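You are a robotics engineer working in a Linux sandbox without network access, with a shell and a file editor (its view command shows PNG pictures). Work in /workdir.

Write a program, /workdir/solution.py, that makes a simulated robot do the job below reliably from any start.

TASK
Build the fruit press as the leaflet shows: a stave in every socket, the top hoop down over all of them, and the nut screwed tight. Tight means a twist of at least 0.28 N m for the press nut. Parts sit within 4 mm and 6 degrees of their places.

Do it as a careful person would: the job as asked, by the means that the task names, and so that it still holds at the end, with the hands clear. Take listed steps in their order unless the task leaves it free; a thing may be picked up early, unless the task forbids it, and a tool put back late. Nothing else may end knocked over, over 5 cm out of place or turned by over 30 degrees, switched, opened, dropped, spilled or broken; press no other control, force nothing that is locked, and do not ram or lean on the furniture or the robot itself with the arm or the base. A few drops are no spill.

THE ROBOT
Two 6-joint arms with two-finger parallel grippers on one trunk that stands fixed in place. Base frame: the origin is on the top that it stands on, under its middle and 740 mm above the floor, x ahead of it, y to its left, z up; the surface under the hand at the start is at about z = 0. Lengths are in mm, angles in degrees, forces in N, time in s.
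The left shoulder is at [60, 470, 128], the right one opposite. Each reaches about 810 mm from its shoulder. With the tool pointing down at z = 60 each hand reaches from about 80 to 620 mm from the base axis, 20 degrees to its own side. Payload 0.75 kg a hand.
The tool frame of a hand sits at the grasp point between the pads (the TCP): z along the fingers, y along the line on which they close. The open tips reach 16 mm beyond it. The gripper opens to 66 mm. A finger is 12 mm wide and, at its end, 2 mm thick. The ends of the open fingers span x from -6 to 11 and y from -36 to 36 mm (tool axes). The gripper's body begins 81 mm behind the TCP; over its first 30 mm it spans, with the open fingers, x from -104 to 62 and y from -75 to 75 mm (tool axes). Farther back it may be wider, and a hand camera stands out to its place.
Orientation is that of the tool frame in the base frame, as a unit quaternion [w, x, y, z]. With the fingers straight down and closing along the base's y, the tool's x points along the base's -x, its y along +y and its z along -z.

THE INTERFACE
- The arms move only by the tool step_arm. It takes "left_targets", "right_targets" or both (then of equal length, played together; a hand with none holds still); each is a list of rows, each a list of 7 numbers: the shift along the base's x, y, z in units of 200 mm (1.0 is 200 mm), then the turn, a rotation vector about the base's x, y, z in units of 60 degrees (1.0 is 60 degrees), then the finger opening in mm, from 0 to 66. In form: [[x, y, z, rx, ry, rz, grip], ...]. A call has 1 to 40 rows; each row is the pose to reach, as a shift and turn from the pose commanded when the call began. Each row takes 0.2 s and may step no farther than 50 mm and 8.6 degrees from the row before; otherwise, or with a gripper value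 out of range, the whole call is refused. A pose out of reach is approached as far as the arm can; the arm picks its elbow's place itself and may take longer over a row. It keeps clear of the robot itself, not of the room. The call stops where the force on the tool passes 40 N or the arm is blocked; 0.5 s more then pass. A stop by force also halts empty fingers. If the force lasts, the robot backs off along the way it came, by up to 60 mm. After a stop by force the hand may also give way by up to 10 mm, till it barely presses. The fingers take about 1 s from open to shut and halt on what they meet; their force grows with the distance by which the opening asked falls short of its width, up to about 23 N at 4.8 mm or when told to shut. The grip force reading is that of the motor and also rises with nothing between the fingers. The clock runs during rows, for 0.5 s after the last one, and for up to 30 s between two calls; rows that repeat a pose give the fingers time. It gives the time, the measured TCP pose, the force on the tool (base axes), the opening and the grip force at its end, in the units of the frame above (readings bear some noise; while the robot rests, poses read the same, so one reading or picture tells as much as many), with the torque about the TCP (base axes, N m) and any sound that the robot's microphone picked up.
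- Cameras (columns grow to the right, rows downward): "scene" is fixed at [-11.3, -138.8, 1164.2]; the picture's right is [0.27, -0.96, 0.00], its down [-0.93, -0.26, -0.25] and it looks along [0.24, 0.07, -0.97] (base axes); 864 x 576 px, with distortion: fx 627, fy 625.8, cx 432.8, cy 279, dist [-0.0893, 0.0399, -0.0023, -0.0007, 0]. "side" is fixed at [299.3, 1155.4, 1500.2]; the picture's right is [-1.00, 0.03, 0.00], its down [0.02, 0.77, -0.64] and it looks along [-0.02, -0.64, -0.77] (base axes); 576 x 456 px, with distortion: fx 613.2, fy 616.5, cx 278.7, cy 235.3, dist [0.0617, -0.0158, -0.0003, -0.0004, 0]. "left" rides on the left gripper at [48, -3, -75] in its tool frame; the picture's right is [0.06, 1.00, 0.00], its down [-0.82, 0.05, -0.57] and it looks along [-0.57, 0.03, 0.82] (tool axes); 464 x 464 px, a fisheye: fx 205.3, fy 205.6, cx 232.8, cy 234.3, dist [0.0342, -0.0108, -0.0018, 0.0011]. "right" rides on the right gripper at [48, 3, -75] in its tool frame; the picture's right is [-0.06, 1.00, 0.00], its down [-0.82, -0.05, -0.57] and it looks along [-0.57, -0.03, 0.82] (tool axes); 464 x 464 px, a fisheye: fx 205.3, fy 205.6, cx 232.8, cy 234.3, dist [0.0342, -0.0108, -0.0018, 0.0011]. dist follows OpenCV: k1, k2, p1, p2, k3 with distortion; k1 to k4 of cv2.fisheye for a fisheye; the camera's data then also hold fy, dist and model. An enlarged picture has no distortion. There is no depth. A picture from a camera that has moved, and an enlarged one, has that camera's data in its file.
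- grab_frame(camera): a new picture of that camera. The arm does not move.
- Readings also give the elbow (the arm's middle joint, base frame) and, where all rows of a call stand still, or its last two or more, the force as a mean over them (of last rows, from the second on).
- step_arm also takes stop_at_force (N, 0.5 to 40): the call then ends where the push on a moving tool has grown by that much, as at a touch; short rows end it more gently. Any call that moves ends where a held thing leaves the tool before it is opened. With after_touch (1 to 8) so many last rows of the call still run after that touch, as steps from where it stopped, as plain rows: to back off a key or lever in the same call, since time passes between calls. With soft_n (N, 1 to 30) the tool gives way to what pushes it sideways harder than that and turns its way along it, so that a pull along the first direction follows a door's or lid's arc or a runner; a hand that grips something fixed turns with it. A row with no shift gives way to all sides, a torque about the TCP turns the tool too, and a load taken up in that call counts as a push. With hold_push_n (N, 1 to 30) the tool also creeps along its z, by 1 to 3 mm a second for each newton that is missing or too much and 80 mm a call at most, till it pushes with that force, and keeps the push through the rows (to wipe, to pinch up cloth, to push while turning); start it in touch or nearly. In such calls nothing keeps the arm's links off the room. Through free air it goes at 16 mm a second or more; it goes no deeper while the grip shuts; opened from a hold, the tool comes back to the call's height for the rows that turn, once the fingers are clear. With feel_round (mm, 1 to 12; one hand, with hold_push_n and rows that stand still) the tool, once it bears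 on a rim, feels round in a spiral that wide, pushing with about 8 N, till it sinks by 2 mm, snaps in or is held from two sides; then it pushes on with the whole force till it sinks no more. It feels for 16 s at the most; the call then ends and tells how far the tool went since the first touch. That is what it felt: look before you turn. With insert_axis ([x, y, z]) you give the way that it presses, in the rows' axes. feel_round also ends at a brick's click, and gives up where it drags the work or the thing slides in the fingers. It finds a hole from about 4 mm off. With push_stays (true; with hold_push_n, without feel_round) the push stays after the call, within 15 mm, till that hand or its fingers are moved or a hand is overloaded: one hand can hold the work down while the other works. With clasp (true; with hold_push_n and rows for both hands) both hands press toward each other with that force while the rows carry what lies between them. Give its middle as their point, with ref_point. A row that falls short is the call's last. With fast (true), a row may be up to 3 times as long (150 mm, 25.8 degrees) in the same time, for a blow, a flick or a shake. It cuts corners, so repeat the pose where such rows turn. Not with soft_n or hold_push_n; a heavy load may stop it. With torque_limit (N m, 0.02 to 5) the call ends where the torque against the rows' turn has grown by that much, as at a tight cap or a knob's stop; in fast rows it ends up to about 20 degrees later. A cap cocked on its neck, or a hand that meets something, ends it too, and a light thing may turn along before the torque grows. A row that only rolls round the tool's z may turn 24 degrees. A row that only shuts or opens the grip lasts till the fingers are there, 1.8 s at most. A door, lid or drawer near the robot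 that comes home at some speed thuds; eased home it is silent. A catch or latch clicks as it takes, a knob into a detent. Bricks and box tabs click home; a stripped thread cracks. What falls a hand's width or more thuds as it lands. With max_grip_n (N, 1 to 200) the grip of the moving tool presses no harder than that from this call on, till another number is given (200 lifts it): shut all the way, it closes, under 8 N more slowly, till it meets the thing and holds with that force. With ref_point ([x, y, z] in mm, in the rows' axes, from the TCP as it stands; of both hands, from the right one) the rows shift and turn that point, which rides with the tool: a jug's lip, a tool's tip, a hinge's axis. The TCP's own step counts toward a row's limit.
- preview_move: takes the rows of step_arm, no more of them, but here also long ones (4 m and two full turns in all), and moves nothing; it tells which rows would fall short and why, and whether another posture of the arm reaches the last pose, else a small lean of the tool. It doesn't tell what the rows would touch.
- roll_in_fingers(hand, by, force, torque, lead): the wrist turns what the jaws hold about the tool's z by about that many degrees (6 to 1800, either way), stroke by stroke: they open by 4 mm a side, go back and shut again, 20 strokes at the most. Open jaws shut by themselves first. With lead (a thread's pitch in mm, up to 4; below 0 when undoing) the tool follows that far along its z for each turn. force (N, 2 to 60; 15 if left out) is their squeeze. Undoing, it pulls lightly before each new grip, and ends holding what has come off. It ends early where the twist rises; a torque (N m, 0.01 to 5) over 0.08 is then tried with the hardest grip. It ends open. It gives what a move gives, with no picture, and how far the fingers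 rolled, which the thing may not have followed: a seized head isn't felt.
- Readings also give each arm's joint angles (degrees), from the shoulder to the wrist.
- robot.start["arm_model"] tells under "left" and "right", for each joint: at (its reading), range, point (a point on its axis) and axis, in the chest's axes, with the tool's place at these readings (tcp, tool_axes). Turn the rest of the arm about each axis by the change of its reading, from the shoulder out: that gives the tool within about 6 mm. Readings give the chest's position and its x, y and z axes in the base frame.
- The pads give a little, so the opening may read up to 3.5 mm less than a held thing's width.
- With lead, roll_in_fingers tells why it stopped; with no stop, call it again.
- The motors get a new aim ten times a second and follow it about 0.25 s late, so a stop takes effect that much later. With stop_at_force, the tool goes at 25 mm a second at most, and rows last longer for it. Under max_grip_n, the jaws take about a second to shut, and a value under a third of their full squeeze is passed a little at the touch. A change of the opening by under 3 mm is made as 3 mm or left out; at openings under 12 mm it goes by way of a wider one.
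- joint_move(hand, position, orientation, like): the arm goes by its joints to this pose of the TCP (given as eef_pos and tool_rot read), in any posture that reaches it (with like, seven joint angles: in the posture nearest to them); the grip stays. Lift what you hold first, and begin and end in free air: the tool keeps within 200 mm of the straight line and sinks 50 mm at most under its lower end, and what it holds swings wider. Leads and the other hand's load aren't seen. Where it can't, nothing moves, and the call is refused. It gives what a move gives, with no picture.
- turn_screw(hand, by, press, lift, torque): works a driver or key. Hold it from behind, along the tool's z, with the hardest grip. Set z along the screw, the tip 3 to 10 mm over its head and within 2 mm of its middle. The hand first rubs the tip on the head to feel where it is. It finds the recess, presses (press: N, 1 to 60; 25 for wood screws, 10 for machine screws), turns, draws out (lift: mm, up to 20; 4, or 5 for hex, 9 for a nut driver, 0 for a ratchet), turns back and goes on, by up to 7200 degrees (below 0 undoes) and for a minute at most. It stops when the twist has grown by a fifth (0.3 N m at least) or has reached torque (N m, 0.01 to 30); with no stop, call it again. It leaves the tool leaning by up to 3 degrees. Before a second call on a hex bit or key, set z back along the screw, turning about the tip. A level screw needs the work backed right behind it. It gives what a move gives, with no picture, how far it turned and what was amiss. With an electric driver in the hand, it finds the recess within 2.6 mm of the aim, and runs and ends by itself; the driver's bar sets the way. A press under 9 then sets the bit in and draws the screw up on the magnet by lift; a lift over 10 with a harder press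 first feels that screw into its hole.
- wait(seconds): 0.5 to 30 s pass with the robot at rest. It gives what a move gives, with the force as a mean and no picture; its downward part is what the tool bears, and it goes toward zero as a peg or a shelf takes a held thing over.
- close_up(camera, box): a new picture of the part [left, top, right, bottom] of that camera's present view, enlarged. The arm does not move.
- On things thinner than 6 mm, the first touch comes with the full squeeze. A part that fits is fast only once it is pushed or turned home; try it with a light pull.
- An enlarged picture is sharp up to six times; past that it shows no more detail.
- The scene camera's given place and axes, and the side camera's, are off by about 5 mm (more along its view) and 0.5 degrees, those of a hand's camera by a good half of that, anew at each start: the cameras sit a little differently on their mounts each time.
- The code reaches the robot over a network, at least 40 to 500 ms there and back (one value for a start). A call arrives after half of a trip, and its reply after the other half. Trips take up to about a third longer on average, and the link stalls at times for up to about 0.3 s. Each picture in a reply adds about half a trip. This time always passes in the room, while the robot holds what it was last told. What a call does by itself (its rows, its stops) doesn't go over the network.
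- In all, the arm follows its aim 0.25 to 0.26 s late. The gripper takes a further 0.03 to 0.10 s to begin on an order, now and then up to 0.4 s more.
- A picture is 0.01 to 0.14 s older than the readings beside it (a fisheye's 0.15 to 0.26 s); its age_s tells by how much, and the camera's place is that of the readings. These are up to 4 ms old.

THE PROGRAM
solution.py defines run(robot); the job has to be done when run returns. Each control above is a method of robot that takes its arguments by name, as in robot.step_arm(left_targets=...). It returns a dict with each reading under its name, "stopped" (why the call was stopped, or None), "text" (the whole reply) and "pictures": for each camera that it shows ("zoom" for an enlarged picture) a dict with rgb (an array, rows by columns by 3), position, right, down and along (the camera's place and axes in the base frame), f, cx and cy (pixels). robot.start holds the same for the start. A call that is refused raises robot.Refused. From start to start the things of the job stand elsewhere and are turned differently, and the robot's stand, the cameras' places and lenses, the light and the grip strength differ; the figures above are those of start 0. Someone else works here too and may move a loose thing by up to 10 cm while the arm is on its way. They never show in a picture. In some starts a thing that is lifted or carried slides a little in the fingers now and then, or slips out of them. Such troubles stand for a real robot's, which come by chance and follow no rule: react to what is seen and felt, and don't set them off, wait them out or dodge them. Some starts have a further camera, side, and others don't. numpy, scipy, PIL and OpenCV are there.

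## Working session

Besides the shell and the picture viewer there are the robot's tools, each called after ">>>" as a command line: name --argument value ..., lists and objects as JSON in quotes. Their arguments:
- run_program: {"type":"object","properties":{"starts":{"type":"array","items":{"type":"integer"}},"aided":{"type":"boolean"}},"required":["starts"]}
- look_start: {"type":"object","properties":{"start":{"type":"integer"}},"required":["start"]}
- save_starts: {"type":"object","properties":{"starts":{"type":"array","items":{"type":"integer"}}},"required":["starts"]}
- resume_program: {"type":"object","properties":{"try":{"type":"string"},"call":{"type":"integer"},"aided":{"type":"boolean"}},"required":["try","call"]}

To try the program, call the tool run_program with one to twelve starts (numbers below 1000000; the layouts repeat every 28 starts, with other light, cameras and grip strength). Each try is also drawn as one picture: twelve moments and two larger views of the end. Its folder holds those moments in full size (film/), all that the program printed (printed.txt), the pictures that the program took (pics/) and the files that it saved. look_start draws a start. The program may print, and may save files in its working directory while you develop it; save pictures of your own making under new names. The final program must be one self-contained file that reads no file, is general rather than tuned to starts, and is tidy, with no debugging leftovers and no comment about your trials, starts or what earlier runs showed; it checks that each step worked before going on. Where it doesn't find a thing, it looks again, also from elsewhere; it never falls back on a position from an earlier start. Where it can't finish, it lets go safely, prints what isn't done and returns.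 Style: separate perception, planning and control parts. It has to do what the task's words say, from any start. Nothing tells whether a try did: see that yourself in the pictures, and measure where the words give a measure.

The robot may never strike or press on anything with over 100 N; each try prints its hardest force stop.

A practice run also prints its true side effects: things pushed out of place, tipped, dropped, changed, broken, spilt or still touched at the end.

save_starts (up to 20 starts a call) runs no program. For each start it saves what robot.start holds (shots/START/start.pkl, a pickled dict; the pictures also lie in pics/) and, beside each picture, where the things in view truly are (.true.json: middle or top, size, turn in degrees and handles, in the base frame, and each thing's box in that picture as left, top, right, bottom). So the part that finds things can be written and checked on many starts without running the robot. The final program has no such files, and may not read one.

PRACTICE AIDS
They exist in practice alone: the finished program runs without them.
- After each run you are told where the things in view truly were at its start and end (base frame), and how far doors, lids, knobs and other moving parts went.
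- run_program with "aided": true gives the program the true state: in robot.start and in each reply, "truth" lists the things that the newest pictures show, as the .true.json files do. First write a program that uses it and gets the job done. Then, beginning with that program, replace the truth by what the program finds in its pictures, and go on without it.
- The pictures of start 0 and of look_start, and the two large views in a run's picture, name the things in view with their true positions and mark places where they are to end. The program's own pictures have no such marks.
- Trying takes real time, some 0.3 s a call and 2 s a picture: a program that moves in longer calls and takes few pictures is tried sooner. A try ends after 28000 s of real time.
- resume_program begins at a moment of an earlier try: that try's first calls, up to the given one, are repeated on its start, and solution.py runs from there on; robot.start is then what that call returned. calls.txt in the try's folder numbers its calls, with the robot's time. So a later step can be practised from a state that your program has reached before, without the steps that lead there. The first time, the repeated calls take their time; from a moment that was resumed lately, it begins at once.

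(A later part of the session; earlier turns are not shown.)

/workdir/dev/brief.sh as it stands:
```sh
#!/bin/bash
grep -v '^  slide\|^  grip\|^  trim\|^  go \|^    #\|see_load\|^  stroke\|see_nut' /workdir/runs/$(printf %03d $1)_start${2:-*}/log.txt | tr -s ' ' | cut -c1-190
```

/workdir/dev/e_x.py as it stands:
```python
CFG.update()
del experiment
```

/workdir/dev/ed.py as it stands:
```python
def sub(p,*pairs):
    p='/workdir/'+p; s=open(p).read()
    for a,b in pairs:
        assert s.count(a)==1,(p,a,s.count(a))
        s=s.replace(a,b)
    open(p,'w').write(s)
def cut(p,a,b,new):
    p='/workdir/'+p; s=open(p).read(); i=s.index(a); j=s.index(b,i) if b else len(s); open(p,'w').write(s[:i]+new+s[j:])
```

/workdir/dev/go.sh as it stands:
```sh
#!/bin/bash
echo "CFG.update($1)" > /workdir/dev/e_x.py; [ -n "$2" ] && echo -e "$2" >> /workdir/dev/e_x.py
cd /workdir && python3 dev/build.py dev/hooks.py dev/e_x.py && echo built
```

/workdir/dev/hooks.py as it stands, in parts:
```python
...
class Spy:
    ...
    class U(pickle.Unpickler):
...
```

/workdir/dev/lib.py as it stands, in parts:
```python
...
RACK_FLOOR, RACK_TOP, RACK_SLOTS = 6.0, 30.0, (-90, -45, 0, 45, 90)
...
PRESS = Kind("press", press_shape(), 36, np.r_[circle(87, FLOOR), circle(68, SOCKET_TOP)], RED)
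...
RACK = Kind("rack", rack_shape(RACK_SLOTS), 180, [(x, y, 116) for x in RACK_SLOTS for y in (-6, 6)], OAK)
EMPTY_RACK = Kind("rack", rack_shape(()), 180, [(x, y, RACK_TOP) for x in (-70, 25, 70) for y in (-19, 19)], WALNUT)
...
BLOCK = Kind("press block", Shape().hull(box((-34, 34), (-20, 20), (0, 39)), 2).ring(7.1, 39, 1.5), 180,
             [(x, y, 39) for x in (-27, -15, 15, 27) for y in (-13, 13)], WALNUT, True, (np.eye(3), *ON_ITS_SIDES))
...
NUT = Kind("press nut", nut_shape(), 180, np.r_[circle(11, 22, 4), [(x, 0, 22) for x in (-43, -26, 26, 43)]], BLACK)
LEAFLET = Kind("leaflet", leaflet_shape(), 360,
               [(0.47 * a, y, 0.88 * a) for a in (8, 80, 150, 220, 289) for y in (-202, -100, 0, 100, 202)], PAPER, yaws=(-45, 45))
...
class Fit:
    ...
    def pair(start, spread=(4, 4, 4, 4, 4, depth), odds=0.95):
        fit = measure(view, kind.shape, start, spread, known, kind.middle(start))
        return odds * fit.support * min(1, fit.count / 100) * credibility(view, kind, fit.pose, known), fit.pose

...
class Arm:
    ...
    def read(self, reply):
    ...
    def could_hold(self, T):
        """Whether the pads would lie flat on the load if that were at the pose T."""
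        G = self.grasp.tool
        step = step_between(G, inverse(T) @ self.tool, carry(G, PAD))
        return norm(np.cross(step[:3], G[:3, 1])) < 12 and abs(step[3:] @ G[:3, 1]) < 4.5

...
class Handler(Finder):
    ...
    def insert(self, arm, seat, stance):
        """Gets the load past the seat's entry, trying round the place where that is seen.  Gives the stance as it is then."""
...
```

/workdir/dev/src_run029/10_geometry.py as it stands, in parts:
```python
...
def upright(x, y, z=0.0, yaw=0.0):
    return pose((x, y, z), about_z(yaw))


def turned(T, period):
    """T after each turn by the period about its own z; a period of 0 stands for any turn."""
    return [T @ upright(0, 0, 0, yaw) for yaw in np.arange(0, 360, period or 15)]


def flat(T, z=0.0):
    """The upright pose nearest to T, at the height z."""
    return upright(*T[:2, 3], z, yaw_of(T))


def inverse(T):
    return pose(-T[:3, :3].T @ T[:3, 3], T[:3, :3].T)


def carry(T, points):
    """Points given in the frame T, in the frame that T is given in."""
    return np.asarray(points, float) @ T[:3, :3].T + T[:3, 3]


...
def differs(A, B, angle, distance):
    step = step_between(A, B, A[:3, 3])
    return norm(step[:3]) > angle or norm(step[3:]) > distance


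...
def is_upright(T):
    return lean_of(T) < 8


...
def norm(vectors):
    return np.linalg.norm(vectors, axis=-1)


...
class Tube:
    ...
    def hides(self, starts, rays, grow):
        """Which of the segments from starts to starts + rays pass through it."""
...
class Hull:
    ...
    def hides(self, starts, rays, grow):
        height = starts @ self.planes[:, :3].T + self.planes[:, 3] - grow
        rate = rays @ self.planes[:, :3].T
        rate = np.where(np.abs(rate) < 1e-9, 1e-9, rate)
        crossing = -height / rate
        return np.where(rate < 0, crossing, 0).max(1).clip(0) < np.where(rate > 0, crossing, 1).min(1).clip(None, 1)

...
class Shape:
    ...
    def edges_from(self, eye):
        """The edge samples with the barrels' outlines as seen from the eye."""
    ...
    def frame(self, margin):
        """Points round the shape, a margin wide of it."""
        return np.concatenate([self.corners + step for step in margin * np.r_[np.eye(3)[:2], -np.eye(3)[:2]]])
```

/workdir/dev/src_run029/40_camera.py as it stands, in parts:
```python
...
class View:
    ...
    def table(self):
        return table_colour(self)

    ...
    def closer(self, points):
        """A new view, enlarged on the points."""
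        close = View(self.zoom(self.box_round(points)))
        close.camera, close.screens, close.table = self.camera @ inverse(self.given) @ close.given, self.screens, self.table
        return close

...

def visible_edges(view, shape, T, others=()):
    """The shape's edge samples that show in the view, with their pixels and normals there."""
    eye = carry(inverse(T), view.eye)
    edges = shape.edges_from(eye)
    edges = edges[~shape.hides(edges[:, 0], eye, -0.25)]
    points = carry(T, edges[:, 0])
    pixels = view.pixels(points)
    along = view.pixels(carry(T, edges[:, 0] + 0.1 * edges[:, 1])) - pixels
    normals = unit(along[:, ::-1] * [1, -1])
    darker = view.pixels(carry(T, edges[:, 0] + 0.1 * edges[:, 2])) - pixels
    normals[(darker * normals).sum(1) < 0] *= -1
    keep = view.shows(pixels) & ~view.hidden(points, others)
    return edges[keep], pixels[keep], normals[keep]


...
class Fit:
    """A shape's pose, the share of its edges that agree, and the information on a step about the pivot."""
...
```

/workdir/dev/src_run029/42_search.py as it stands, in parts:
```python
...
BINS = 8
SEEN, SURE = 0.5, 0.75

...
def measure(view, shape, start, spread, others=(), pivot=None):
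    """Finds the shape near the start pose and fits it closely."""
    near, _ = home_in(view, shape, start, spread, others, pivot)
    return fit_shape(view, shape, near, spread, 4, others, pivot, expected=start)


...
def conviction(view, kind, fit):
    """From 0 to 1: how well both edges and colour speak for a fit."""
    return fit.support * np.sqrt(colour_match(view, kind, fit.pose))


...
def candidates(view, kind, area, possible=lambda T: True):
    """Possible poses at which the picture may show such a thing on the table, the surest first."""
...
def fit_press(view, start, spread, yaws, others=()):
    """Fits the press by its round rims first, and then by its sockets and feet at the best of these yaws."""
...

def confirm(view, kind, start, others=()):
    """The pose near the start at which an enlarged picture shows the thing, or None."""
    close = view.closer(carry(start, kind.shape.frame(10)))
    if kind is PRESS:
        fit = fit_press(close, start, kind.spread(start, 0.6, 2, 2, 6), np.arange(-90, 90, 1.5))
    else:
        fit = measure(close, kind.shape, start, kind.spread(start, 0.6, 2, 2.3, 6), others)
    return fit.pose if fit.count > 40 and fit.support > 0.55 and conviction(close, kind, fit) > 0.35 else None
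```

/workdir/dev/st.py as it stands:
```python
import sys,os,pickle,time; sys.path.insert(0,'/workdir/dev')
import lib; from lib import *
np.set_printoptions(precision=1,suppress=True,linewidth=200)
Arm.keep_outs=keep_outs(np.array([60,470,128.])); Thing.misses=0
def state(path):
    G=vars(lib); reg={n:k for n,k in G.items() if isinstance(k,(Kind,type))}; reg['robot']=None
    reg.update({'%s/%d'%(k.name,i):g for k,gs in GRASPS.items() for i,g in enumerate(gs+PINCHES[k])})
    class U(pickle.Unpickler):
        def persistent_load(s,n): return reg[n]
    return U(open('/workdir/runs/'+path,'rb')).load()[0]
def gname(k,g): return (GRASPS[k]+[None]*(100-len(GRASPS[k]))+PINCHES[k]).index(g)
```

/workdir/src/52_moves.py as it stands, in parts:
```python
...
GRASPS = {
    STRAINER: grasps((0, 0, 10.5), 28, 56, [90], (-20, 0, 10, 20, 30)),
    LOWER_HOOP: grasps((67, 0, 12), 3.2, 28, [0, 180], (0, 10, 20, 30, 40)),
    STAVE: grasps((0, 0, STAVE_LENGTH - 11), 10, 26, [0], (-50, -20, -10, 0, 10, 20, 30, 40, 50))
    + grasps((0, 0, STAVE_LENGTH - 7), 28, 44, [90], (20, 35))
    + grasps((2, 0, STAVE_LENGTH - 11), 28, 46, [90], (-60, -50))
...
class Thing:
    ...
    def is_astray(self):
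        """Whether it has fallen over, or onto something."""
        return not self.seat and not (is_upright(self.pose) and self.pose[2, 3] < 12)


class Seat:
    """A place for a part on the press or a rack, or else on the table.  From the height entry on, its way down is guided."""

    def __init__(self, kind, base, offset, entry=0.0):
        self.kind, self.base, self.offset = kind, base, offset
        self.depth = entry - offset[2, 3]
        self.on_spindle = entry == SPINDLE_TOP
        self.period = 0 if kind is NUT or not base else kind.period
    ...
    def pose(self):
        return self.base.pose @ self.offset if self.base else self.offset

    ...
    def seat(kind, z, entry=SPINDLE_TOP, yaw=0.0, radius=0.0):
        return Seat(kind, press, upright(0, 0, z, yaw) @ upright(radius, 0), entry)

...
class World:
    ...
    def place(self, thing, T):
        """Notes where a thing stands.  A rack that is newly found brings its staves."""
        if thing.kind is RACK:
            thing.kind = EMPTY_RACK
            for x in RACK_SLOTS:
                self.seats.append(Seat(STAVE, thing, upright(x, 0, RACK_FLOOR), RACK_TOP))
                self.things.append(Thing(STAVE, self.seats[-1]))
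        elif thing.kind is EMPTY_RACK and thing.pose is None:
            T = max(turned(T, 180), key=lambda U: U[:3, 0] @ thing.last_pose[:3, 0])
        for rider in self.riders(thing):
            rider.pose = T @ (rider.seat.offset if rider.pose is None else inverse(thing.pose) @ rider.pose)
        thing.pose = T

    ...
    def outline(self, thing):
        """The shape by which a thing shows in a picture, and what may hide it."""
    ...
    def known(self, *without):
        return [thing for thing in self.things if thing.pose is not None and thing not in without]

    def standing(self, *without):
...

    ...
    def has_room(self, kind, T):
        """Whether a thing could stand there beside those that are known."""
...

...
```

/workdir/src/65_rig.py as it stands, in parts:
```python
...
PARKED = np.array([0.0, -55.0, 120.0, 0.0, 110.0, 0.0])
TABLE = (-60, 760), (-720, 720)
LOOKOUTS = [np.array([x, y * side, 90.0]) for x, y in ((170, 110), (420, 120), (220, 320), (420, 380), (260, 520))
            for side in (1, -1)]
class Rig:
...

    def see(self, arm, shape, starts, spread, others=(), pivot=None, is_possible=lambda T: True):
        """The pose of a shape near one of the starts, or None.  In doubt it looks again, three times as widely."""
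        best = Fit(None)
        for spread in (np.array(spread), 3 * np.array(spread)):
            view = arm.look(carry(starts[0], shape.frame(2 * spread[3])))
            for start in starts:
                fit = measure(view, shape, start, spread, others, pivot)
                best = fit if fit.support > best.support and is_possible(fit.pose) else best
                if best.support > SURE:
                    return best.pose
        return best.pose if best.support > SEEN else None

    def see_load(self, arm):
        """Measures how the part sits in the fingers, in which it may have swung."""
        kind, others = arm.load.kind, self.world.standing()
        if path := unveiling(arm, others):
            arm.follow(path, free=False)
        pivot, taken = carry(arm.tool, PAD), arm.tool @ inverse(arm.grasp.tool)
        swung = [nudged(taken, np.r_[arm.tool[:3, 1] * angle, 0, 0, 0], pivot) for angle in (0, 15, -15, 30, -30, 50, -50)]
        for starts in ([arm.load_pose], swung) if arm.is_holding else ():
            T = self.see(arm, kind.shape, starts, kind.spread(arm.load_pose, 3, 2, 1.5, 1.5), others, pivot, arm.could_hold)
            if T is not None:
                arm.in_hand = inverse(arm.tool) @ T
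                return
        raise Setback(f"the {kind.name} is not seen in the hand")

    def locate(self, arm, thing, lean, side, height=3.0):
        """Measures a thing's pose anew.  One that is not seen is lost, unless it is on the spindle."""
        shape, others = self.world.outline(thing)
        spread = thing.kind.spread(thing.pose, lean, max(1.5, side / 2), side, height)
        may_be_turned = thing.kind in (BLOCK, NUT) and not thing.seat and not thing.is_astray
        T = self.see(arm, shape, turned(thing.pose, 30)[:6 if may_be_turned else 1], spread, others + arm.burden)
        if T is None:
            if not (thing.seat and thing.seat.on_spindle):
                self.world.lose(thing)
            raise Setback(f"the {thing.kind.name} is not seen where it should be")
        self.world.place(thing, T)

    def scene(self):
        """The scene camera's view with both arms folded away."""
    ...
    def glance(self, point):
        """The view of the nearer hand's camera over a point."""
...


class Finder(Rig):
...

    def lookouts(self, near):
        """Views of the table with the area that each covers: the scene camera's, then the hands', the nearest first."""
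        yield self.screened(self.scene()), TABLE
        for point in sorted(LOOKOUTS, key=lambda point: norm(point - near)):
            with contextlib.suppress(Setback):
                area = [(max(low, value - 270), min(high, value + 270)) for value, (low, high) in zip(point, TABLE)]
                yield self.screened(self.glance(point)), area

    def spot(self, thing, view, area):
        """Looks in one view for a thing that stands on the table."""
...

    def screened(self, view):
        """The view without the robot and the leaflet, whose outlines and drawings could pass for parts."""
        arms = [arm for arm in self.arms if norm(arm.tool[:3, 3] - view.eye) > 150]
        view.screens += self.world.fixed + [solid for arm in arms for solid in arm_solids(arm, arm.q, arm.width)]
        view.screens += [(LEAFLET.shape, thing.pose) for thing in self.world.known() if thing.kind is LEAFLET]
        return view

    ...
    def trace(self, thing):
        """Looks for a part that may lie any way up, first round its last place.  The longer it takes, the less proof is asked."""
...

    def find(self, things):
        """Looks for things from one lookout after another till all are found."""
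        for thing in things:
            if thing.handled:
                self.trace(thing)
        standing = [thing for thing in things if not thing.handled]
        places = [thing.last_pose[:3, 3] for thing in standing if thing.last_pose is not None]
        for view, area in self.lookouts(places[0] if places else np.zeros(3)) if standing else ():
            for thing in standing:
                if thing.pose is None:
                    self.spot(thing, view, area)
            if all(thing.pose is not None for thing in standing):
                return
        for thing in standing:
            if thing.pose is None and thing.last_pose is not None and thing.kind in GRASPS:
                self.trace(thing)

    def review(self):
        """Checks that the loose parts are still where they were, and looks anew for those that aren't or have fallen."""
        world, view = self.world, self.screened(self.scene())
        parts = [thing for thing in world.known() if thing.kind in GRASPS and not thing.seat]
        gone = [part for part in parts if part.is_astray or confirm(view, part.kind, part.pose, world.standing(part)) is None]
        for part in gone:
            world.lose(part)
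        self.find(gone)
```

```bash
cd /workdir; cat > /tmp/t.py <<'E'
import glob,re,collections,numpy as np
S=collections.defaultdict(list); low=[]
for f in sorted(glob.glob('/workdir/runs/0[23][0-9]_start*/log.txt')):
    if int(f.split('/')[3][:3])<25: continue
    grp=[]
    for l in open(f):
        m=re.match(r'    #(\d+) (\w+) ([\d.]+) n(\d+) \[(.*)\]',l)
        if m: grp.append((m[2],float(m[3]),int(m[4]),np.array(m[5].split(),float),int(m[1]))); continue
        if grp and not re.search('see_load|see_nut|candidates|FOUND|suspects|SECOND|scored',l):
            for name in {g[0] for g in grp}:
                gs=[g for g in grp if g[0]==name]; b=max(gs,key=lambda g:g[1]); S[name].append(b[1])
                if b[1]<0.72 and name not in('other','PRESS','RIMS'): low.append((f.split('/')[3],b[4],name,[(g[1],g[3][3:].round().tolist()) for g in gs][:4],l.strip()[:50]))
        grp=[]
for k,v in S.items(): print(k,len(v),np.percentile(v,[0,2,10,50,90]).round(2))
for x in low: print(*x)
E
python3 /tmp/t.py | cut -c1-250
```

```text
other 691 [0.52 0.67 0.73 0.85 0.98]
PRESS 298 [0.68 0.76 0.82 0.9  0.94]
RIMS 216 [0.68 0.77 0.85 0.9  0.94]
STRAINER 89 [0.25 0.76 0.8  0.86 0.92]
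LOWER_HOOP 88 [0.83 0.84 0.89 0.94 0.98]
STAVE 819 [0.55 0.77 0.83 0.92 0.98]
RACK 55 [0.75 0.89 0.89 0.94 0.97]
TOP_HOOP 112 [0.38 0.93 0.96 0.98 1.  ]
PLATE 106 [0.83 0.86 0.9  0.95 0.98]
BLOCK 252 [0.56 0.6  0.83 0.9  0.97]
NUT 155 [0.31 0.51 0.69 0.91 0.97]
WASHER 131 [0.87 0.88 0.9  0.97 0.99]
EMPTY_RACK 1 [0.93 0.93 0.93 0.93 0.93]
029_start33 173 TOP_HOOP [(0.25, [1.0, -0.0, -0.0]), (0.24, [-0.0, -0.0, -0.0]), (0.28, [-2.0, 1.0, 0.0]), (0.38, [3.0, -4.0, 3.0])] go r [ -53.5 -396.9  288.7] lean 0.1 w17.8 c419 t7
029_start52 236 NUT [(0.7, [1.0, 0.0, -3.0])] CHECKPOINT call 674
029_start52 246 NUT [(0.1, [12.0, -16.0, -0.0]), (0.51, [-10.0, -41.0, 8.0])] SETBACK the press nut has moved c704 persist/advan
029_start52 247 NUT [(0.6, [1.0, 2.0, 6.0])] CHECKPOINT call 707
029_start52 249 NUT [(0.49, [0.0, -1.0, 0.0]), (0.56, [-0.0, -0.0, -1.0])] slide l [-113.2  539.7   53.8] lean 1.5 w60.2 c712
029_start52 250 NUT [(0.61, [-3.0, 1.0, 7.0])] CHECKPOINT call 717
029_start52 252 NUT [(0.5, [1.0, -0.0, 1.0]), (0.54, [1.0, 0.0, -0.0])] slide l [-113.2  540.3   54.7] lean 11.4 w60.2 c72
029_start52 254 NUT [(0.31, [-1.0, 1.0, 2.0]), (0.55, [2.0, -0.0, 3.0])] SETBACK the fingers did not get to the press nut c
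029_start52 258 NUT [(0.58, [22.0, 18.0, 9.0]), (0.64, [22.0, 18.0, 9.0])] SETBACK the press nut has moved c733 persist/advan
029_start52 259 NUT [(0.65, [2.0, 3.0, 9.0])] CHECKPOINT call 736
029_start52 260 NUT [(0.52, [0.0, 1.0, -1.0]), (0.2, [36.0, 47.0, -0.0])] slide l [-112.5  542.3   53.7] lean 8.4 w60.2 c741
029_start52 262 NUT [(0.62, [1.0, 1.0, 4.0])] CHECKPOINT call 746
029_start52 264 NUT [(0.51, [-0.0, -0.0, 0.0]), (0.53, [0.0, -0.0, -0.0])] slide l [-111.8  543.4   54.6] lean 1.0 w60.2 c751
029_start52 266 NUT [(0.49, [-0.0, 1.0, 1.0]), (0.51, [-0.0, 1.0, 1.0])] trim l [-110.7  541.6   32.4] lean 1.1 w60.2 c755 
029_start52 273 NUT [(0.62, [0.0, 1.0, 1.0]), (0.64, [0.0, 1.0, 1.0])] MISFIT press nut 0.23 [ -0.1   0.3 -28.    0.5   0
030_start28 62 STRAINER [(0.1, [0.0, 0.0, -1.0]), (0.25, [-10.0, -6.0, 12.0])] SETBACK the strainer disc is not seen where it sho
030_start30 187 BLOCK [(0.56, [-4.0, 1.0, -13.0])] CHECKPOINT call 469
030_start30 191 BLOCK [(0.57, [-4.0, 2.0, -12.0])] CHECKPOINT call 479
030_start30 195 BLOCK [(0.6, [-3.0, 1.0, -13.0])] CHECKPOINT call 490
030_start30 225 BLOCK [(0.57, [-4.0, 1.0, -12.0])] SETBACK the press block could not be fitted c563 r
035_start45 167 STAVE [(0.68, [-0.0, -3.0, 1.0]), (0.49, [-0.0, -3.0, 4.0])] MISFIT stave 0.44 [ -0.5  -1.4 179.5   0.3   2.6  
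035_start45 208 BLOCK [(0.5, [-13.0, 9.0, 0.0]), (0.31, [-0.0, -4.0, 0.0]), (0.45, [2.0, -1.0, 1.0]), (0.55, [-18.0, 22.0, -0.0])] SETBACK the press block has moved c503 persist/adv
035_start45 223 BLOCK [(0.44, [7.0, 6.0, -1.0]), (0.46, [-1.0, 7.0, 1.0]), (0.46, [7.0, -6.0, 3.0]), (0.46, [-24.0, 20.0, -2.0])] SETBACK the press block has moved c514 persist/adv
035_start45 256 BLOCK [(0.6, [0.0, -2.0, -8.0])] CHECKPOINT call 558
035_start45 283 BLOCK [(0.65, [3.0, 0.0, 1.0]), (0.64, [3.0, 6.0, 3.0])] trim l [-97.8 710.3  34.3] lean 43.7 w61.0 c586 t1
035_start45 310 BLOCK [(0.47, [5.0, 12.0, -0.0]), (0.64, [-66.0, 6.0, -4.0])] SETBACK the press block has moved c633 persist/adv
035_start47 99 STAVE [(0.71, [2.0, 0.0, 2.0]), (0.71, [3.0, -0.0, 2.0])] MISFIT stave 0.41 [-1.5  0.3  0.1  0.8 -2.   1.8]
035_start80 46 NUT [(0.42, [1.0, 1.0, 5.0]), (0.36, [1.0, 2.0, 2.0]), (0.51, [1.0, -2.0, -3.0])] grip r [-180.  -602.1  270.9] lean 4.0 w44.0 c34 t
035_start80 66 NUT [(0.31, [2.0, -0.0, 0.0]), (0.23, [-1.0, 0.0, -5.0]), (0.16, [3.0, -3.0, -1.0])] go r [-174.5 -596.5  283. ] lean 6.6 w65.9 c52 t11
035_start80 84 NUT [(0.69, [-3.0, 1.0, 3.0])] CHECKPOINT call 104
035_start80 98 NUT [(0.7, [-2.0, 1.0, 3.0])] CHECKPOINT call 125
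035_start80 176 STAVE [(0.33, [-1.0, -3.0, 2.0]), (0.55, [2.0, 13.0, -24.0])] SETBACK the stave has moved c351 persist/advance/t
035_start80 181 NUT [(0.7, [-2.0, 0.0, 5.0])] CHECKPOINT call 359
035_start80 192 STAVE [(0.36, [-0.0, -5.0, 4.0]), (0.57, [1.0, -1.0, -26.0])] SETBACK the stave has moved c386 persist/advance/t
035_start80 201 STAVE [(0.58, [-1.0, -4.0, 0.0]), (0.7, [-4.0, -3.0, -12.0])] slide l [108.5 144.5  77.5] lean 11.2 w25.9 c400 t
```

```bash
cd /workdir/dev; export OMP_NUM_THREADS=1 PYTHONPATH=/workdir/dev:$PYTHONPATH; python3 dv.py 29:52 236 246 247 249 252 258 266 273; ./brief.sh 29 52 | grep -n -i "nut" | head -40
```

```text
21: #22 candidates press nut [(209, 712, 119), (193, 649, 22), (153, 706, 90), (177, -673, 119), (160, 649, 95)] 1.6s
22: FOUND press nut [209. 710.9 0. ] yaw 121 lean 0
130:MOVE press nut left grasp 8 cost 1.8 drop 0 from [209. 710.9 0. ] to [ 0. 0. 179.] (0.3s)
131:SETBACK the press nut has moved c704 persist/advance/take/approach/close_in
133:MOVE press nut left grasp 3 cost 2.1 drop 0 from [199.5 670.3 7.9] to [ 0. 0. 179.] (0.3s)
137:MOVE press nut left grasp 4 cost 2.3 drop 0 from [199.5 669.8 7.1] to [ 0. 0. 179.] (0.3s)
138:SETBACK the fingers did not get to the press nut c725 persist/advance/take/approach/close_in
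139: #255 candidates press nut [(178, 652, 111), (199, -661, 18), (171, -672, 122), (197, 638, 38), (157, -645, 167)] 1.6s
140: FOUND press nut [179.5 651.2 0. ] yaw 112 lean 0
142:MOVE press nut left grasp 11 cost 2.5 drop 0 from [179.5 651.2 0. ] to [ 0. 0. 179.] (0.3s)
143:SETBACK the press nut has moved c733 persist/advance/take/approach/close_in
145:MOVE press nut left grasp 2 cost 3.6 drop 0 from [201.4 669.3 8.6] to [ 0. 0. 179.] (0.4s)
149:MOVE press nut left grasp 8 cost 3.7 drop 0 from [201.5 670.2 7.9] to [ 0. 0. 179.] (0.4s)
151: MISFIT press nut 0.23 [ -0.1 0.3 -28. 0.5 0.7 0.7]
```

View /workdir/v/a.png

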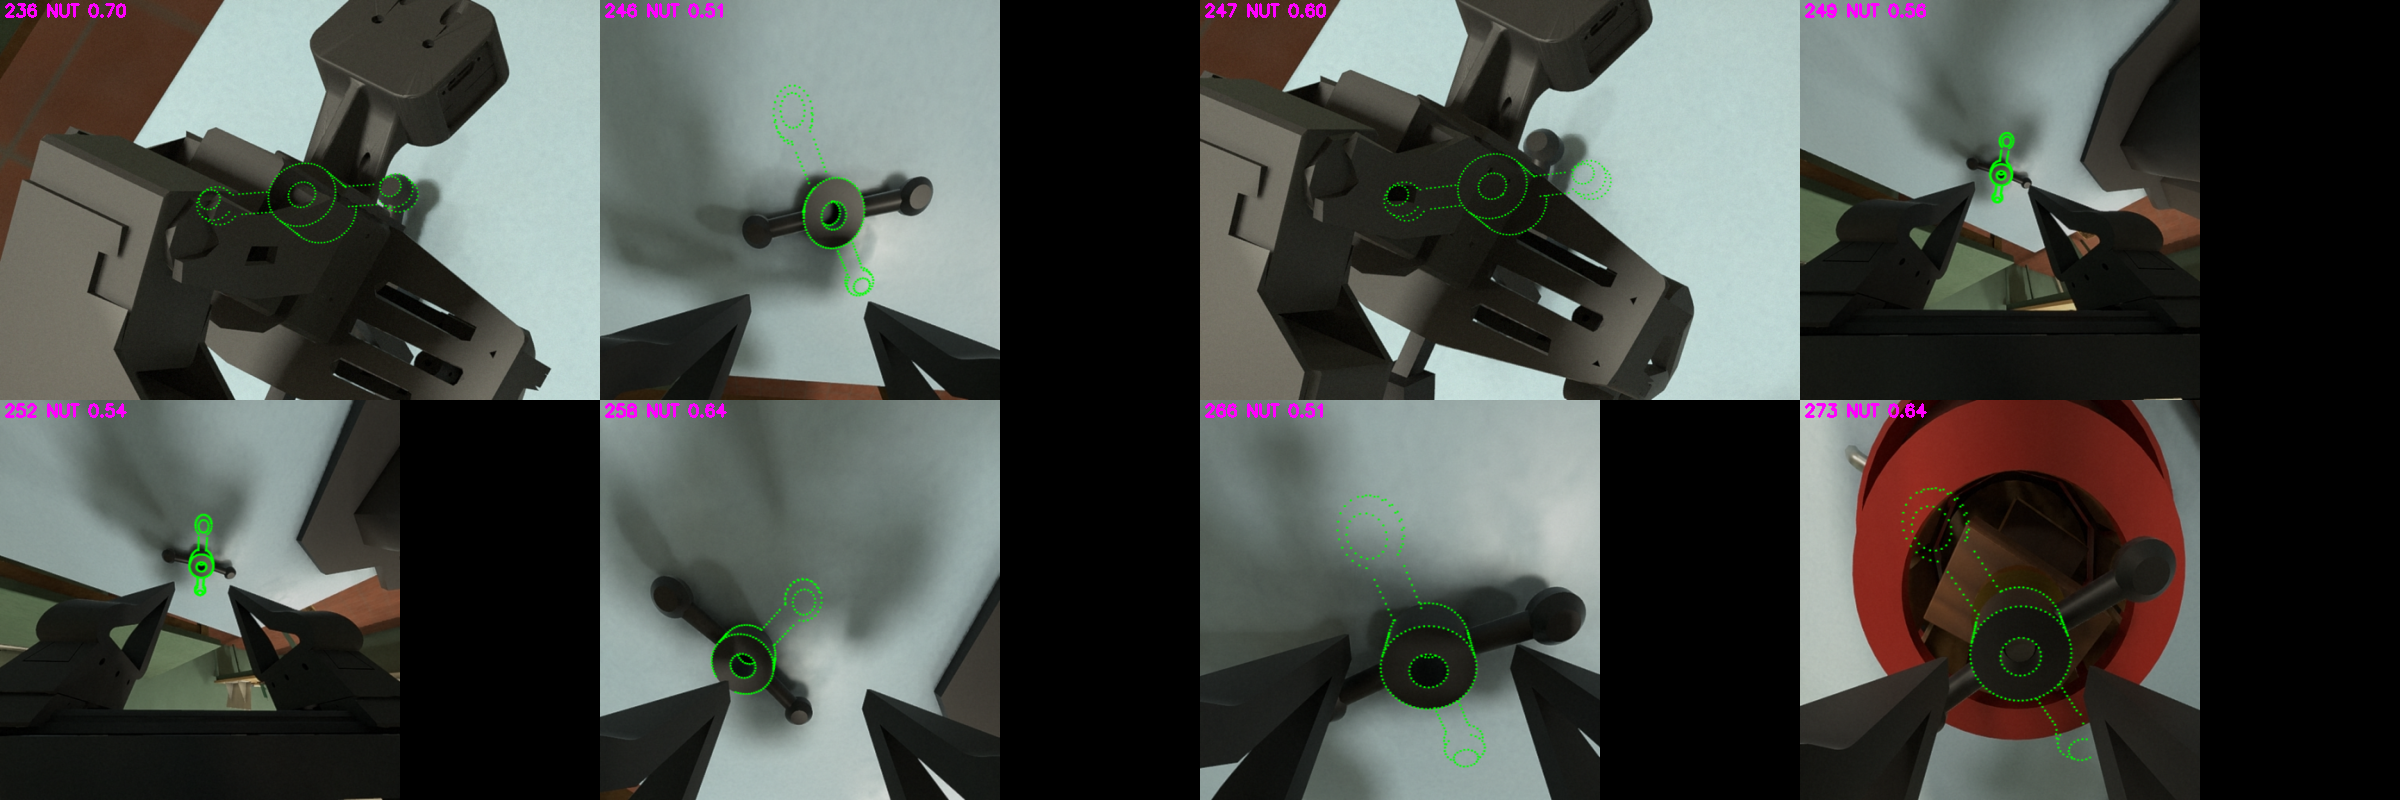

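```bash
cd /workdir; cp -r src dev/src_run035; cat > /tmp/e.py <<'E'
import sys; sys.path.insert(0,'/workdir/dev')
from ed import *
sub('src/40_camera.py',
('''def visible_edges(view, shape, T, others=()):
    """The shape's edge samples that show in the view, with their pixels and normals there."""
    eye = carry(inverse(T), view.eye)
    edges = shape.edges_from(eye)
    edges = edges[~shape.hides(edges[:, 0], eye, -0.25)]
    points''','''def facing_edges(view, shape, T):
    """The edge samples that the shape itself does not hide from the camera."""
    eye = carry(inverse(T), view.eye)
    edges = shape.edges_from(eye)
    return edges[~shape.hides(edges[:, 0], eye, -0.25)]


def visible_edges(view, shape, T, others=()):
    """The shape's edge samples that show in the view, with their pixels and normals there."""
    edges = facing_edges(view, shape, T)
    points'''))
sub('src/42_search.py',('SEEN, SURE = 0.5, 0.75','SEEN, PROVEN, SURE, CERTAIN = 0.5, 0.7, 0.75, 0.88'))
s=open('src/42_search.py').read(); i=s.index('def confirm(')
open('src/42_search.py','w').write(s[:i]+'''def confirm(view, kind, shape, starts, others=()):
    """Looks in an enlarged picture for a thing near the starts.  Gives the proof of it, 0 if it is not seen, and its pose.

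    Edges that are hidden prove nothing.
    """
    def proof(fit):
        is_seen = fit.count > 40 and fit.support > 0.55 and conviction(close, kind, fit) > 0.35
        return conviction(close, kind, fit) * fit.count / fit.support / len(facing_edges(close, shape, fit.pose)) if is_seen else 0

    close = view.closer(np.concatenate([carry(T, shape.frame(10)) for T in starts]))
    if kind is PRESS:
        fits = [fit_press(close, T, kind.spread(T, 0.6, 2, 2, 6), np.arange(-90, 90, 1.5)) for T in starts]
    else:
        fits = [measure(close, shape, T, kind.spread(T, 0.6, 2, 2.3, 6), others) for T in starts]
    return max(((proof(fit), fit.pose) for fit in fits), key=lambda pair: pair[0])
''')
sub('src/52_moves.py',
('''        return not self.seat and not (is_upright(self.pose) and self.pose[2, 3] < 12)
''','''        return not self.seat and not (is_upright(self.pose) and self.pose[2, 3] < 12)

    def guises(self, T):
        """The poses that a glimpse of it at T leaves open.  A rack is easily taken to be a slot off."""
        if self.kind not in (RACK, EMPTY_RACK):
            return [T]
        if self.last_pose is not None and self.pose is None:
            T = max(turned(T, 180), key=lambda U: U[:3, 0] @ self.last_pose[:3, 0])
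        return [T @ upright(x, 0) for x in (0, RACK_SLOTS[1], RACK_SLOTS[3])]
'''),
('''        elif thing.kind is EMPTY_RACK and thing.pose is None:
            T = max(turned(T, 180), key=lambda U: U[:3, 0] @ thing.last_pose[:3, 0])
''',''))
sub('src/65_rig.py',
('''TABLE = (-60, 760), (-720, 720)
LOOKOUTS = [np.array([x, y * side, 90.0]) for x, y in ((170, 110), (420, 120), (220, 320), (420, 380), (260, 520))''',
'''TABLE = (-60, 760), (-780, 780)
LOOKOUTS = [np.array([x, y * side, 90.0]) for x, y in ((260, 520), (170, 110), (220, 320), (420, 120), (420, 380))'''),
('''pivot=None, is_possible=lambda T: True):
        """The pose of a shape near one of the starts, or None.  In doubt it looks again, three times as widely."""
        best = Fit(None)
''','''pivot=None, is_likely=lambda fit: True, enough=SURE):
        """The pose of a shape near one of the starts, or None.  In doubt it looks again, three times as widely."""
        best = Fit(None, SEEN)
'''),
('''is_possible(fit.pose) else best
                if best.support > SURE:
                    return best.pose
        return best.pose if best.support > SEEN else None
''','''is_likely(fit) else best
                if best.support > enough:
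                    return best.pose
            if best.support > SURE:
                break
        return best.pose
'''),
('''            T = self.see(arm, kind.shape, starts, kind.spread(arm.load_pose, 3, 2, 1.5, 1.5), others, pivot, arm.could_hold)
''','''            spread = kind.spread(arm.load_pose, 3, 2, 1.5, 1.5)
            T = self.see(arm, kind.shape, starts, spread, others, pivot, lambda fit: arm.could_hold(fit.pose))
'''),
('''        shape, others = self.world.outline(thing)
        spread = thing.kind.spread(thing.pose, lean, max(1.5, side / 2), side, height)
        may_be_turned = thing.kind in (BLOCK, NUT) and not thing.seat and not thing.is_astray
        T = self.see(arm, shape, turned(thing.pose, 30)[:6 if may_be_turned else 1], spread, others + arm.burden)
''','''        def is_likely(fit):
            is_sunk = carry(fit.pose, shape.corners)[:, 2].min() < (thing.seat.pose[2, 3] if thing.seat else 0) - 20
            return not is_sunk and (fit.support > PROVEN or not differs(thing.pose, fit.pose, 12, 2 * side + 5))

        shape, others = self.world.outline(thing)
        spread = thing.kind.spread(thing.pose, lean, max(1.5, side / 2), side, height)
        may_be_turned = thing.kind in (BLOCK, NUT) and not thing.seat and not thing.is_astray
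        starts = turned(thing.pose, 30)[:6] if may_be_turned else thing.guises(thing.pose)
        T = self.see(arm, shape, starts, spread, others + arm.burden, None, is_likely, CERTAIN if len(starts) > 1 else SURE)
'''))
cut('src/65_rig.py','    def lookouts(self, near):','    def screened(self','''    def spot(self, things, view, area):
        """Looks in one view for things that stand on the table.  Gives the (proof, thing, pose) leads that are left in doubt."""
        world, leads = self.world, []
        for thing in [thing for thing in things if thing.pose is None]:
            kind, (shape, others) = thing.kind, world.outline(thing)
            for start in candidates(view, kind, area, functools.partial(world.has_room, kind)):
                proof, T = confirm(view, kind, shape, thing.guises(start), others)
                if proof and world.has_room(kind, flat(T)):
                    if proof > PROVEN or kind in (PRESS, LEAFLET):
                        world.place(thing, flat(T))
                        break
                    leads.append((proof, thing, flat(T)))
        return leads

    def search(self, things):
        """Looks for things that stand on the table, by the scene camera and then the hands'.  Failing proof, the best lead counts."""
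        leads = self.spot(things, self.screened(self.scene()), TABLE)
        hints = [T for _, thing, T in leads if thing.pose is None]
        hints += [thing.last_pose for thing in things if thing.pose is None and thing.last_pose is not None]
        for point in sorted(LOOKOUTS, key=lambda point: min((norm(point - T[:3, 3]) for T in hints), default=0)):
            if any(thing.pose is None for thing in things):
                area = [(max(low, value - 270), min(high, value + 270)) for value, (low, high) in zip(point, TABLE)]
                with contextlib.suppress(Setback):
                    leads += self.spot(things, self.screened(self.glance(point)), area)
        for _, thing, T in sorted(leads, key=lambda lead: -lead[0]):
            if thing.pose is None and self.world.has_room(thing.kind, T):
                self.world.place(thing, T)

''')
cut('src/65_rig.py','    def find(self, things):','    def review(self','''    def find(self, things):
        """Looks for things whose place is not known.  What has been handled may have fallen."""
        for thing in things:
            if thing.handled:
                self.trace(thing)
        if untouched := [thing for thing in things if not thing.handled]:
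            self.search(untouched)
        for thing in untouched:
            if thing.pose is None and thing.last_pose is not None and thing.kind in GRASPS:
                self.trace(thing)

''')
sub('src/65_rig.py',('''        gone = [part for part in parts if part.is_astray or confirm(view, part.kind, part.pose, world.standing(part)) is None]
''','''        gone = [part for part in parts
                if part.is_astray or not confirm(view, part.kind, part.kind.shape, [part.pose], world.standing(part))[0]]
'''))
E
python3 /tmp/e.py; cat dev/ed.py; sed -n 95,200p src/65_rig.py; grep -n "def turned" -A6 src/10_geometry.py; grep -n "def fixtures" -A12 src/50_planning.py;  grep -n "def corners" -B1 -A4 src/10_geometry.py
```

```text
def sub(p,*pairs):
    p='/workdir/'+p; s=open(p).read()
    for a,b in pairs:
        assert s.count(a)==1,(p,a,s.count(a))
        s=s.replace(a,b)
    open(p,'w').write(s)
def cut(p,a,b,new):
    p='/workdir/'+p; s=open(p).read(); i=s.index(a); j=s.index(b,i) if b else len(s); open(p,'w').write(s[:i]+new+s[j:])
                    return best.pose
            if best.support > SURE:
                break
        return best.pose

    def see_load(self, arm):
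        """Measures how the part sits in the fingers, in which it may have swung."""
        kind, others = arm.load.kind, self.world.standing()
        if path := unveiling(arm, others):
            arm.follow(path, free=False)
        pivot, taken = carry(arm.tool, PAD), arm.tool @ inverse(arm.grasp.tool)
        swung = [nudged(taken, np.r_[arm.tool[:3, 1] * angle, 0, 0, 0], pivot) for angle in (0, 15, -15, 30, -30, 50, -50)]
        for starts in ([arm.load_pose], swung) if arm.is_holding else ():
            spread = kind.spread(arm.load_pose, 3, 2, 1.5, 1.5)
            T = self.see(arm, kind.shape, starts, spread, others, pivot, lambda fit: arm.could_hold(fit.pose))
            if T is not None:
                arm.in_hand = inverse(arm.tool) @ T
                return
        raise Setback(f"the {kind.name} is not seen in the hand")

    def locate(self, arm, thing, lean, side, height=3.0):
        """Measures a thing's pose anew.  One that is not seen is lost, unless it is on the spindle."""
        def is_likely(fit):
            is_sunk = carry(fit.pose, shape.corners)[:, 2].min() < (thing.seat.pose[2, 3] if thing.seat else 0) - 20
            return not is_sunk and (fit.support > PROVEN or not differs(thing.pose, fit.pose, 12, 2 * side + 5))

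        shape, others = self.world.outline(thing)
        spread = thing.kind.spread(thing.pose, lean, max(1.5, side / 2), side, height)
        may_be_turned = thing.kind in (BLOCK, NUT) and not thing.seat and not thing.is_astray
        starts = turned(thing.pose, 30)[:6] if may_be_turned else thing.guises(thing.pose)
        T = self.see(arm, shape, starts, spread, others + arm.burden, None, is_likely, CERTAIN if len(starts) > 1 else SURE)
        if T is None:
            if not (thing.seat and thing.seat.on_spindle):
                self.world.lose(thing)
            raise Setback(f"the {thing.kind.name} is not seen where it should be")
        self.world.place(thing, T)

    def scene(self):
        """The scene camera's view with both arms folded away."""
        for arm in self.arms:
            self.park(arm)
        view = camera_view(self.robot, "scene")
        if self.scene_error is None:
            self.scene_error = misplacement(view, [arm.linkage.shoulder for arm in self.arms])
        view.camera = self.scene_error @ view.camera
        return view

    def view_from(self, arm, q, point):
        """The view of a hand's camera in a posture, lined up with the press or rack that is near the point."""
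        self.travel(arm, q)
        arm.grip(66)
        view = arm.look()
        bases = [thing for thing in self.world.known() if thing.kind in (PRESS, EMPTY_RACK)]
        for base in sorted(bases, key=lambda base: norm(base.pose[:3, 3] - point))[:1]:
            shape, others = self.world.outline(base)
            fit = measure(view, shape, base.pose, (0.7, 0.7, 1, 4, 4, 3), others, base.kind.middle(base.pose))
            if fit.support > SEEN and norm(base.pose[:3, 3] - point) < 250:
                view.camera = base.pose @ inverse(fit.pose) @ view.camera
        return view

    def glance(self, point):
        """The view of the nearer hand's camera over a point."""
        arm = self.nearest(point)
        if self.world.press.pose is not None:
            self.calibrate(arm)
        return self.view_from(arm, overlook(arm, point * (1, 1, 0) + UP * 90), point)


class Finder(Rig):
    """Keeps track of where the things are."""

    def spot(self, things, view, area):
        """Looks in one view for things that stand on the table.  Gives the (proof, thing, pose) leads that are left in doubt."""
        world, leads = self.world, []
        for thing in [thing for thing in things if thing.pose is None]:
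            kind, (shape, others) = thing.kind, world.outline(thing)
            for start in candidates(view, kind, area, functools.partial(world.has_room, kind)):
                proof, T = confirm(view, kind, shape, thing.guises(start), others)
                if proof and world.has_room(kind, flat(T)):
                    if proof > PROVEN or kind in (PRESS, LEAFLET):
                        world.place(thing, flat(T))
                        break
                    leads.append((proof, thing, flat(T)))
        return leads

    def search(self, things):
        """Looks for things that stand on the table, by the scene camera and then the hands'.  Failing proof, the best lead counts."""
        leads = self.spot(things, self.screened(self.scene()), TABLE)
        hints = [T for _, thing, T in leads if thing.pose is None]
        hints += [thing.last_pose for thing in things if thing.pose is None and thing.last_pose is not None]
        for point in sorted(LOOKOUTS, key=lambda point: min((norm(point - T[:3, 3]) for T in hints), default=0)):
            if any(thing.pose is None for thing in things):
                area = [(max(low, value - 270), min(high, value + 270)) for value, (low, high) in zip(point, TABLE)]
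                with contextlib.suppress(Setback):
                    leads += self.spot(things, self.screened(self.glance(point)), area)
        for _, thing, T in sorted(leads, key=lambda lead: -lead[0]):
            if thing.pose is None and self.world.has_room(thing.kind, T):
                self.world.place(thing, T)

    def screened(self, view):
        """The view without the robot and the leaflet, whose outlines and drawings could pass for parts."""
        arms = [arm for arm in self.arms if norm(arm.tool[:3, 3] - view.eye) > 150]
        view.screens += self.world.fixed + [solid for arm in arms for solid in arm_solids(arm, arm.q, arm.width)]
        view.screens += [(LEAFLET.shape, thing.pose) for thing in self.world.known() if thing.kind is LEAFLET]
        return view

40:def turned(T, period):
41-    """T after each turn by the period about its own z; a period of 0 stands for any turn."""
42-    return [T @ upright(0, 0, 0, yaw) for yaw in np.arange(0, 360, period or 15)]
43-
44-
45-def flat(T, z=0.0):
46-    """The upright pose nearest to T, at the height z."""
65:def fixtures(shoulder):
66-    """The robot's body, given one of its shoulders: the camera mast and the feet of the arms."""
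67-    mast = [(Shape(Tube(0, 49, 0, 58), Tube(0, 38, 58, 95)), np.eye(4)), limb(UP * 80, np.array([-180, 0, 680]), 25)]
68-    foot = Shape(Tube(0, 106, 0, 9), Tube(0, 66, 0, 80), Tube(0, 52, 80, 150), box((-190, 0), (-55, 55), (0, 60)))
69-    return mast + [(foot, upright(shoulder[0], side * shoulder[1])) for side in (1, -1)]
70-
71-
72-def keep_outs(shoulder):
73-    """Where the robot lets no hand be commanded: its body, and a wide block round each foot."""
74-    block = Shape(Hull([(x, side * y, z) for x, y in ((107, 52), (85, 84), (44, 99), (-190, 122)) for side in (1, -1) for z in (0, 87)]))
75-    return fixtures(shoulder) + [(block, upright(shoulder[0], side * shoulder[1])) for side in (1, -1)]
76-
77-
246-    @functools.cached_property
247:    def corners(self):
248-        return np.concatenate([solid.corners for solid in self.solids])
249-
250-    @functools.cached_property
251-    def core(self):
```

```bash
cd /workdir; dev/go.sh "" "del experiment"; python3 -m pyflakes dev/lib.py 2>&1 | head; cd dev;  export OMP_NUM_THREADS=1 PYTHONPATH=/workdir/dev:$PYTHONPATH; timeout 300 python3 dry.py 3
```

```text
built
python3.13: No module named pyflakes
3 3  OK up22(stave) up10(stave) 100s
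```

>>> run_program --starts '[73,108]'

```text
start 73: the program ran to its end; ended at 1356 s after 576 calls; force stops 0; side effects: none; picture: runs/036_start73/film.png
truly, at the start (base frame, mm): strainer disc middle [136.0, -235.0, 8.0], turned -65.0 degrees; lower hoop middle [401.0, 240.0, 10.0], turned -8.0 degrees; top hoop middle [300.0, -395.0, 10.0], turned -77.0 degrees; oak stave middle [105.0, -1.0, 61.0], turned 32.0 degrees; oak stave middle [143.0, 23.0, 61.0], turned 32.0 degrees; oak stave middle [181.0, 47.0, 61.0], turned 32.0 degrees; oak stave middle [219.0, 71.0, 61.0], turned 32.0 degrees; oak stave middle [257.0, 96.0, 61.0], turned 32.0 degrees; oak stave middle [68.0, 203.0, 61.0], turned -2.0 degrees; oak stave middle [113.0, 202.0, 61.0], turned -2.0 degrees; oak stave middle [158.0, 200.0, 61.0], turned -2.0 degrees; oak stave middle [203.0, 199.0, 61.0], turned -2.0 degrees; oak stave middle [248.0, 197.0, 61.0], turned -2.0 degrees; press plate middle [437.0, -75.0, 13.0], turned -136.0 degrees; press block middle [236.0, -539.0, 20.0], turned -157.0 degrees; press block middle [260.0, -227.0, 20.0], turned -99.0 degrees
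truly, at the end (base frame, mm): strainer disc middle [261.0, -69.0, 48.0], turned -81.0 degrees; lower hoop middle [260.0, -70.0, 72.0], turned -112.0 degrees; top hoop middle [260.0, -70.0, 144.0], turned -33.0 degrees; oak stave middle [307.0, -36.0, 95.0], turned 36.0 degrees; oak stave middle [278.0, -125.0, 95.0], turned -72.0 degrees; oak stave middle [318.0, -70.0, 95.0], turned 0.0 degrees; oak stave middle [307.0, -104.0, 95.0], turned -36.0 degrees; oak stave middle [278.0, -15.0, 95.0], turned 72.0 degrees; oak stave middle [213.0, -104.0, 95.0], turned 36.0 degrees; oak stave middle [243.0, -125.0, 95.0], turned -108.0 degrees; oak stave middle [242.0, -15.0, 95.0], turned 108.0 degrees; oak stave middle [202.0, -70.0, 95.0], turned 0.0 degrees; oak stave middle [213.0, -36.0, 95.0], turned -36.0 degrees; press plate middle [261.0, -70.0, 68.0], turned -121.0 degrees; press block middle [259.0, -70.0, 99.0], turned -86.0 degrees; press block middle [260.0, -68.0, 138.0], turned -179.0 degrees
The press is built and its nut is tight.

start 108: the program ran to its end; ended at 1285 s after 623 calls; force stops 0; side effects: none; picture: runs/036_start108/film.png
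truly, at the start (base frame, mm): strainer disc middle [244.0, -84.0, 8.0], turned 33.0 degrees; lower hoop middle [406.0, 633.0, 10.0], turned -107.0 degrees; top hoop middle [394.0, -270.0, 10.0], turned -121.0 degrees; oak stave middle [285.0, 302.0, 61.0], turned -13.0 degrees; oak stave middle [329.0, 293.0, 61.0], turned -13.0 degrees; oak stave middle [373.0, 283.0, 61.0], turned -13.0 degrees; oak stave middle [417.0, 273.0, 61.0], turned -13.0 degrees; oak stave middle [461.0, 263.0, 61.0], turned -13.0 degrees; oak stave middle [292.0, 384.0, 61.0], turned 3.0 degrees; oak stave middle [337.0, 386.0, 61.0], turned 3.0 degrees; oak stave middle [382.0, 388.0, 61.0], turned 3.0 degrees; oak stave middle [427.0, 390.0, 61.0], turned 3.0 degrees; oak stave middle [472.0, 393.0, 61.0], turned 3.0 degrees; press plate middle [445.0, 6.0, 13.0], turned 97.0 degrees; press block middle [131.0, 89.0, 20.0], turned 28.0 degrees; press block middle [157.0, -215.0, 20.0], turned 27.0 degrees
truly, at the end (base frame, mm): strainer disc middle [310.0, 130.0, 48.0], turned 53.0 degrees; lower hoop middle [310.0, 129.0, 72.0], turned -142.0 degrees; top hoop middle [312.0, 131.0, 144.0], turned 179.0 degrees; oak stave middle [328.0, 75.0, 95.0], turned 108.0 degrees; oak stave middle [368.0, 130.0, 95.0], turned 0.0 degrees; oak stave middle [357.0, 164.0, 95.0], turned 37.0 degrees; oak stave middle [292.0, 76.0, 95.0], turned 72.0 degrees; oak stave middle [264.0, 96.0, 95.0], turned 36.0 degrees; oak stave middle [357.0, 96.0, 95.0], turned -36.0 degrees; oak stave middle [328.0, 186.0, 95.0], turned 71.0 degrees; oak stave middle [292.0, 185.0, 95.0], turned 108.0 degrees; oak stave middle [263.0, 164.0, 95.0], turned -36.0 degrees; oak stave middle [252.0, 130.0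, 95.0], turned 0.0 degrees; press plate middle [311.0, 130.0, 68.0], turned 83.0 degrees; press block middle [311.0, 131.0, 99.0], turned 88.0 degrees; press block middle [309.0, 129.0, 138.0], turned -180.0 degrees
The press is built and its nut is tight.
```

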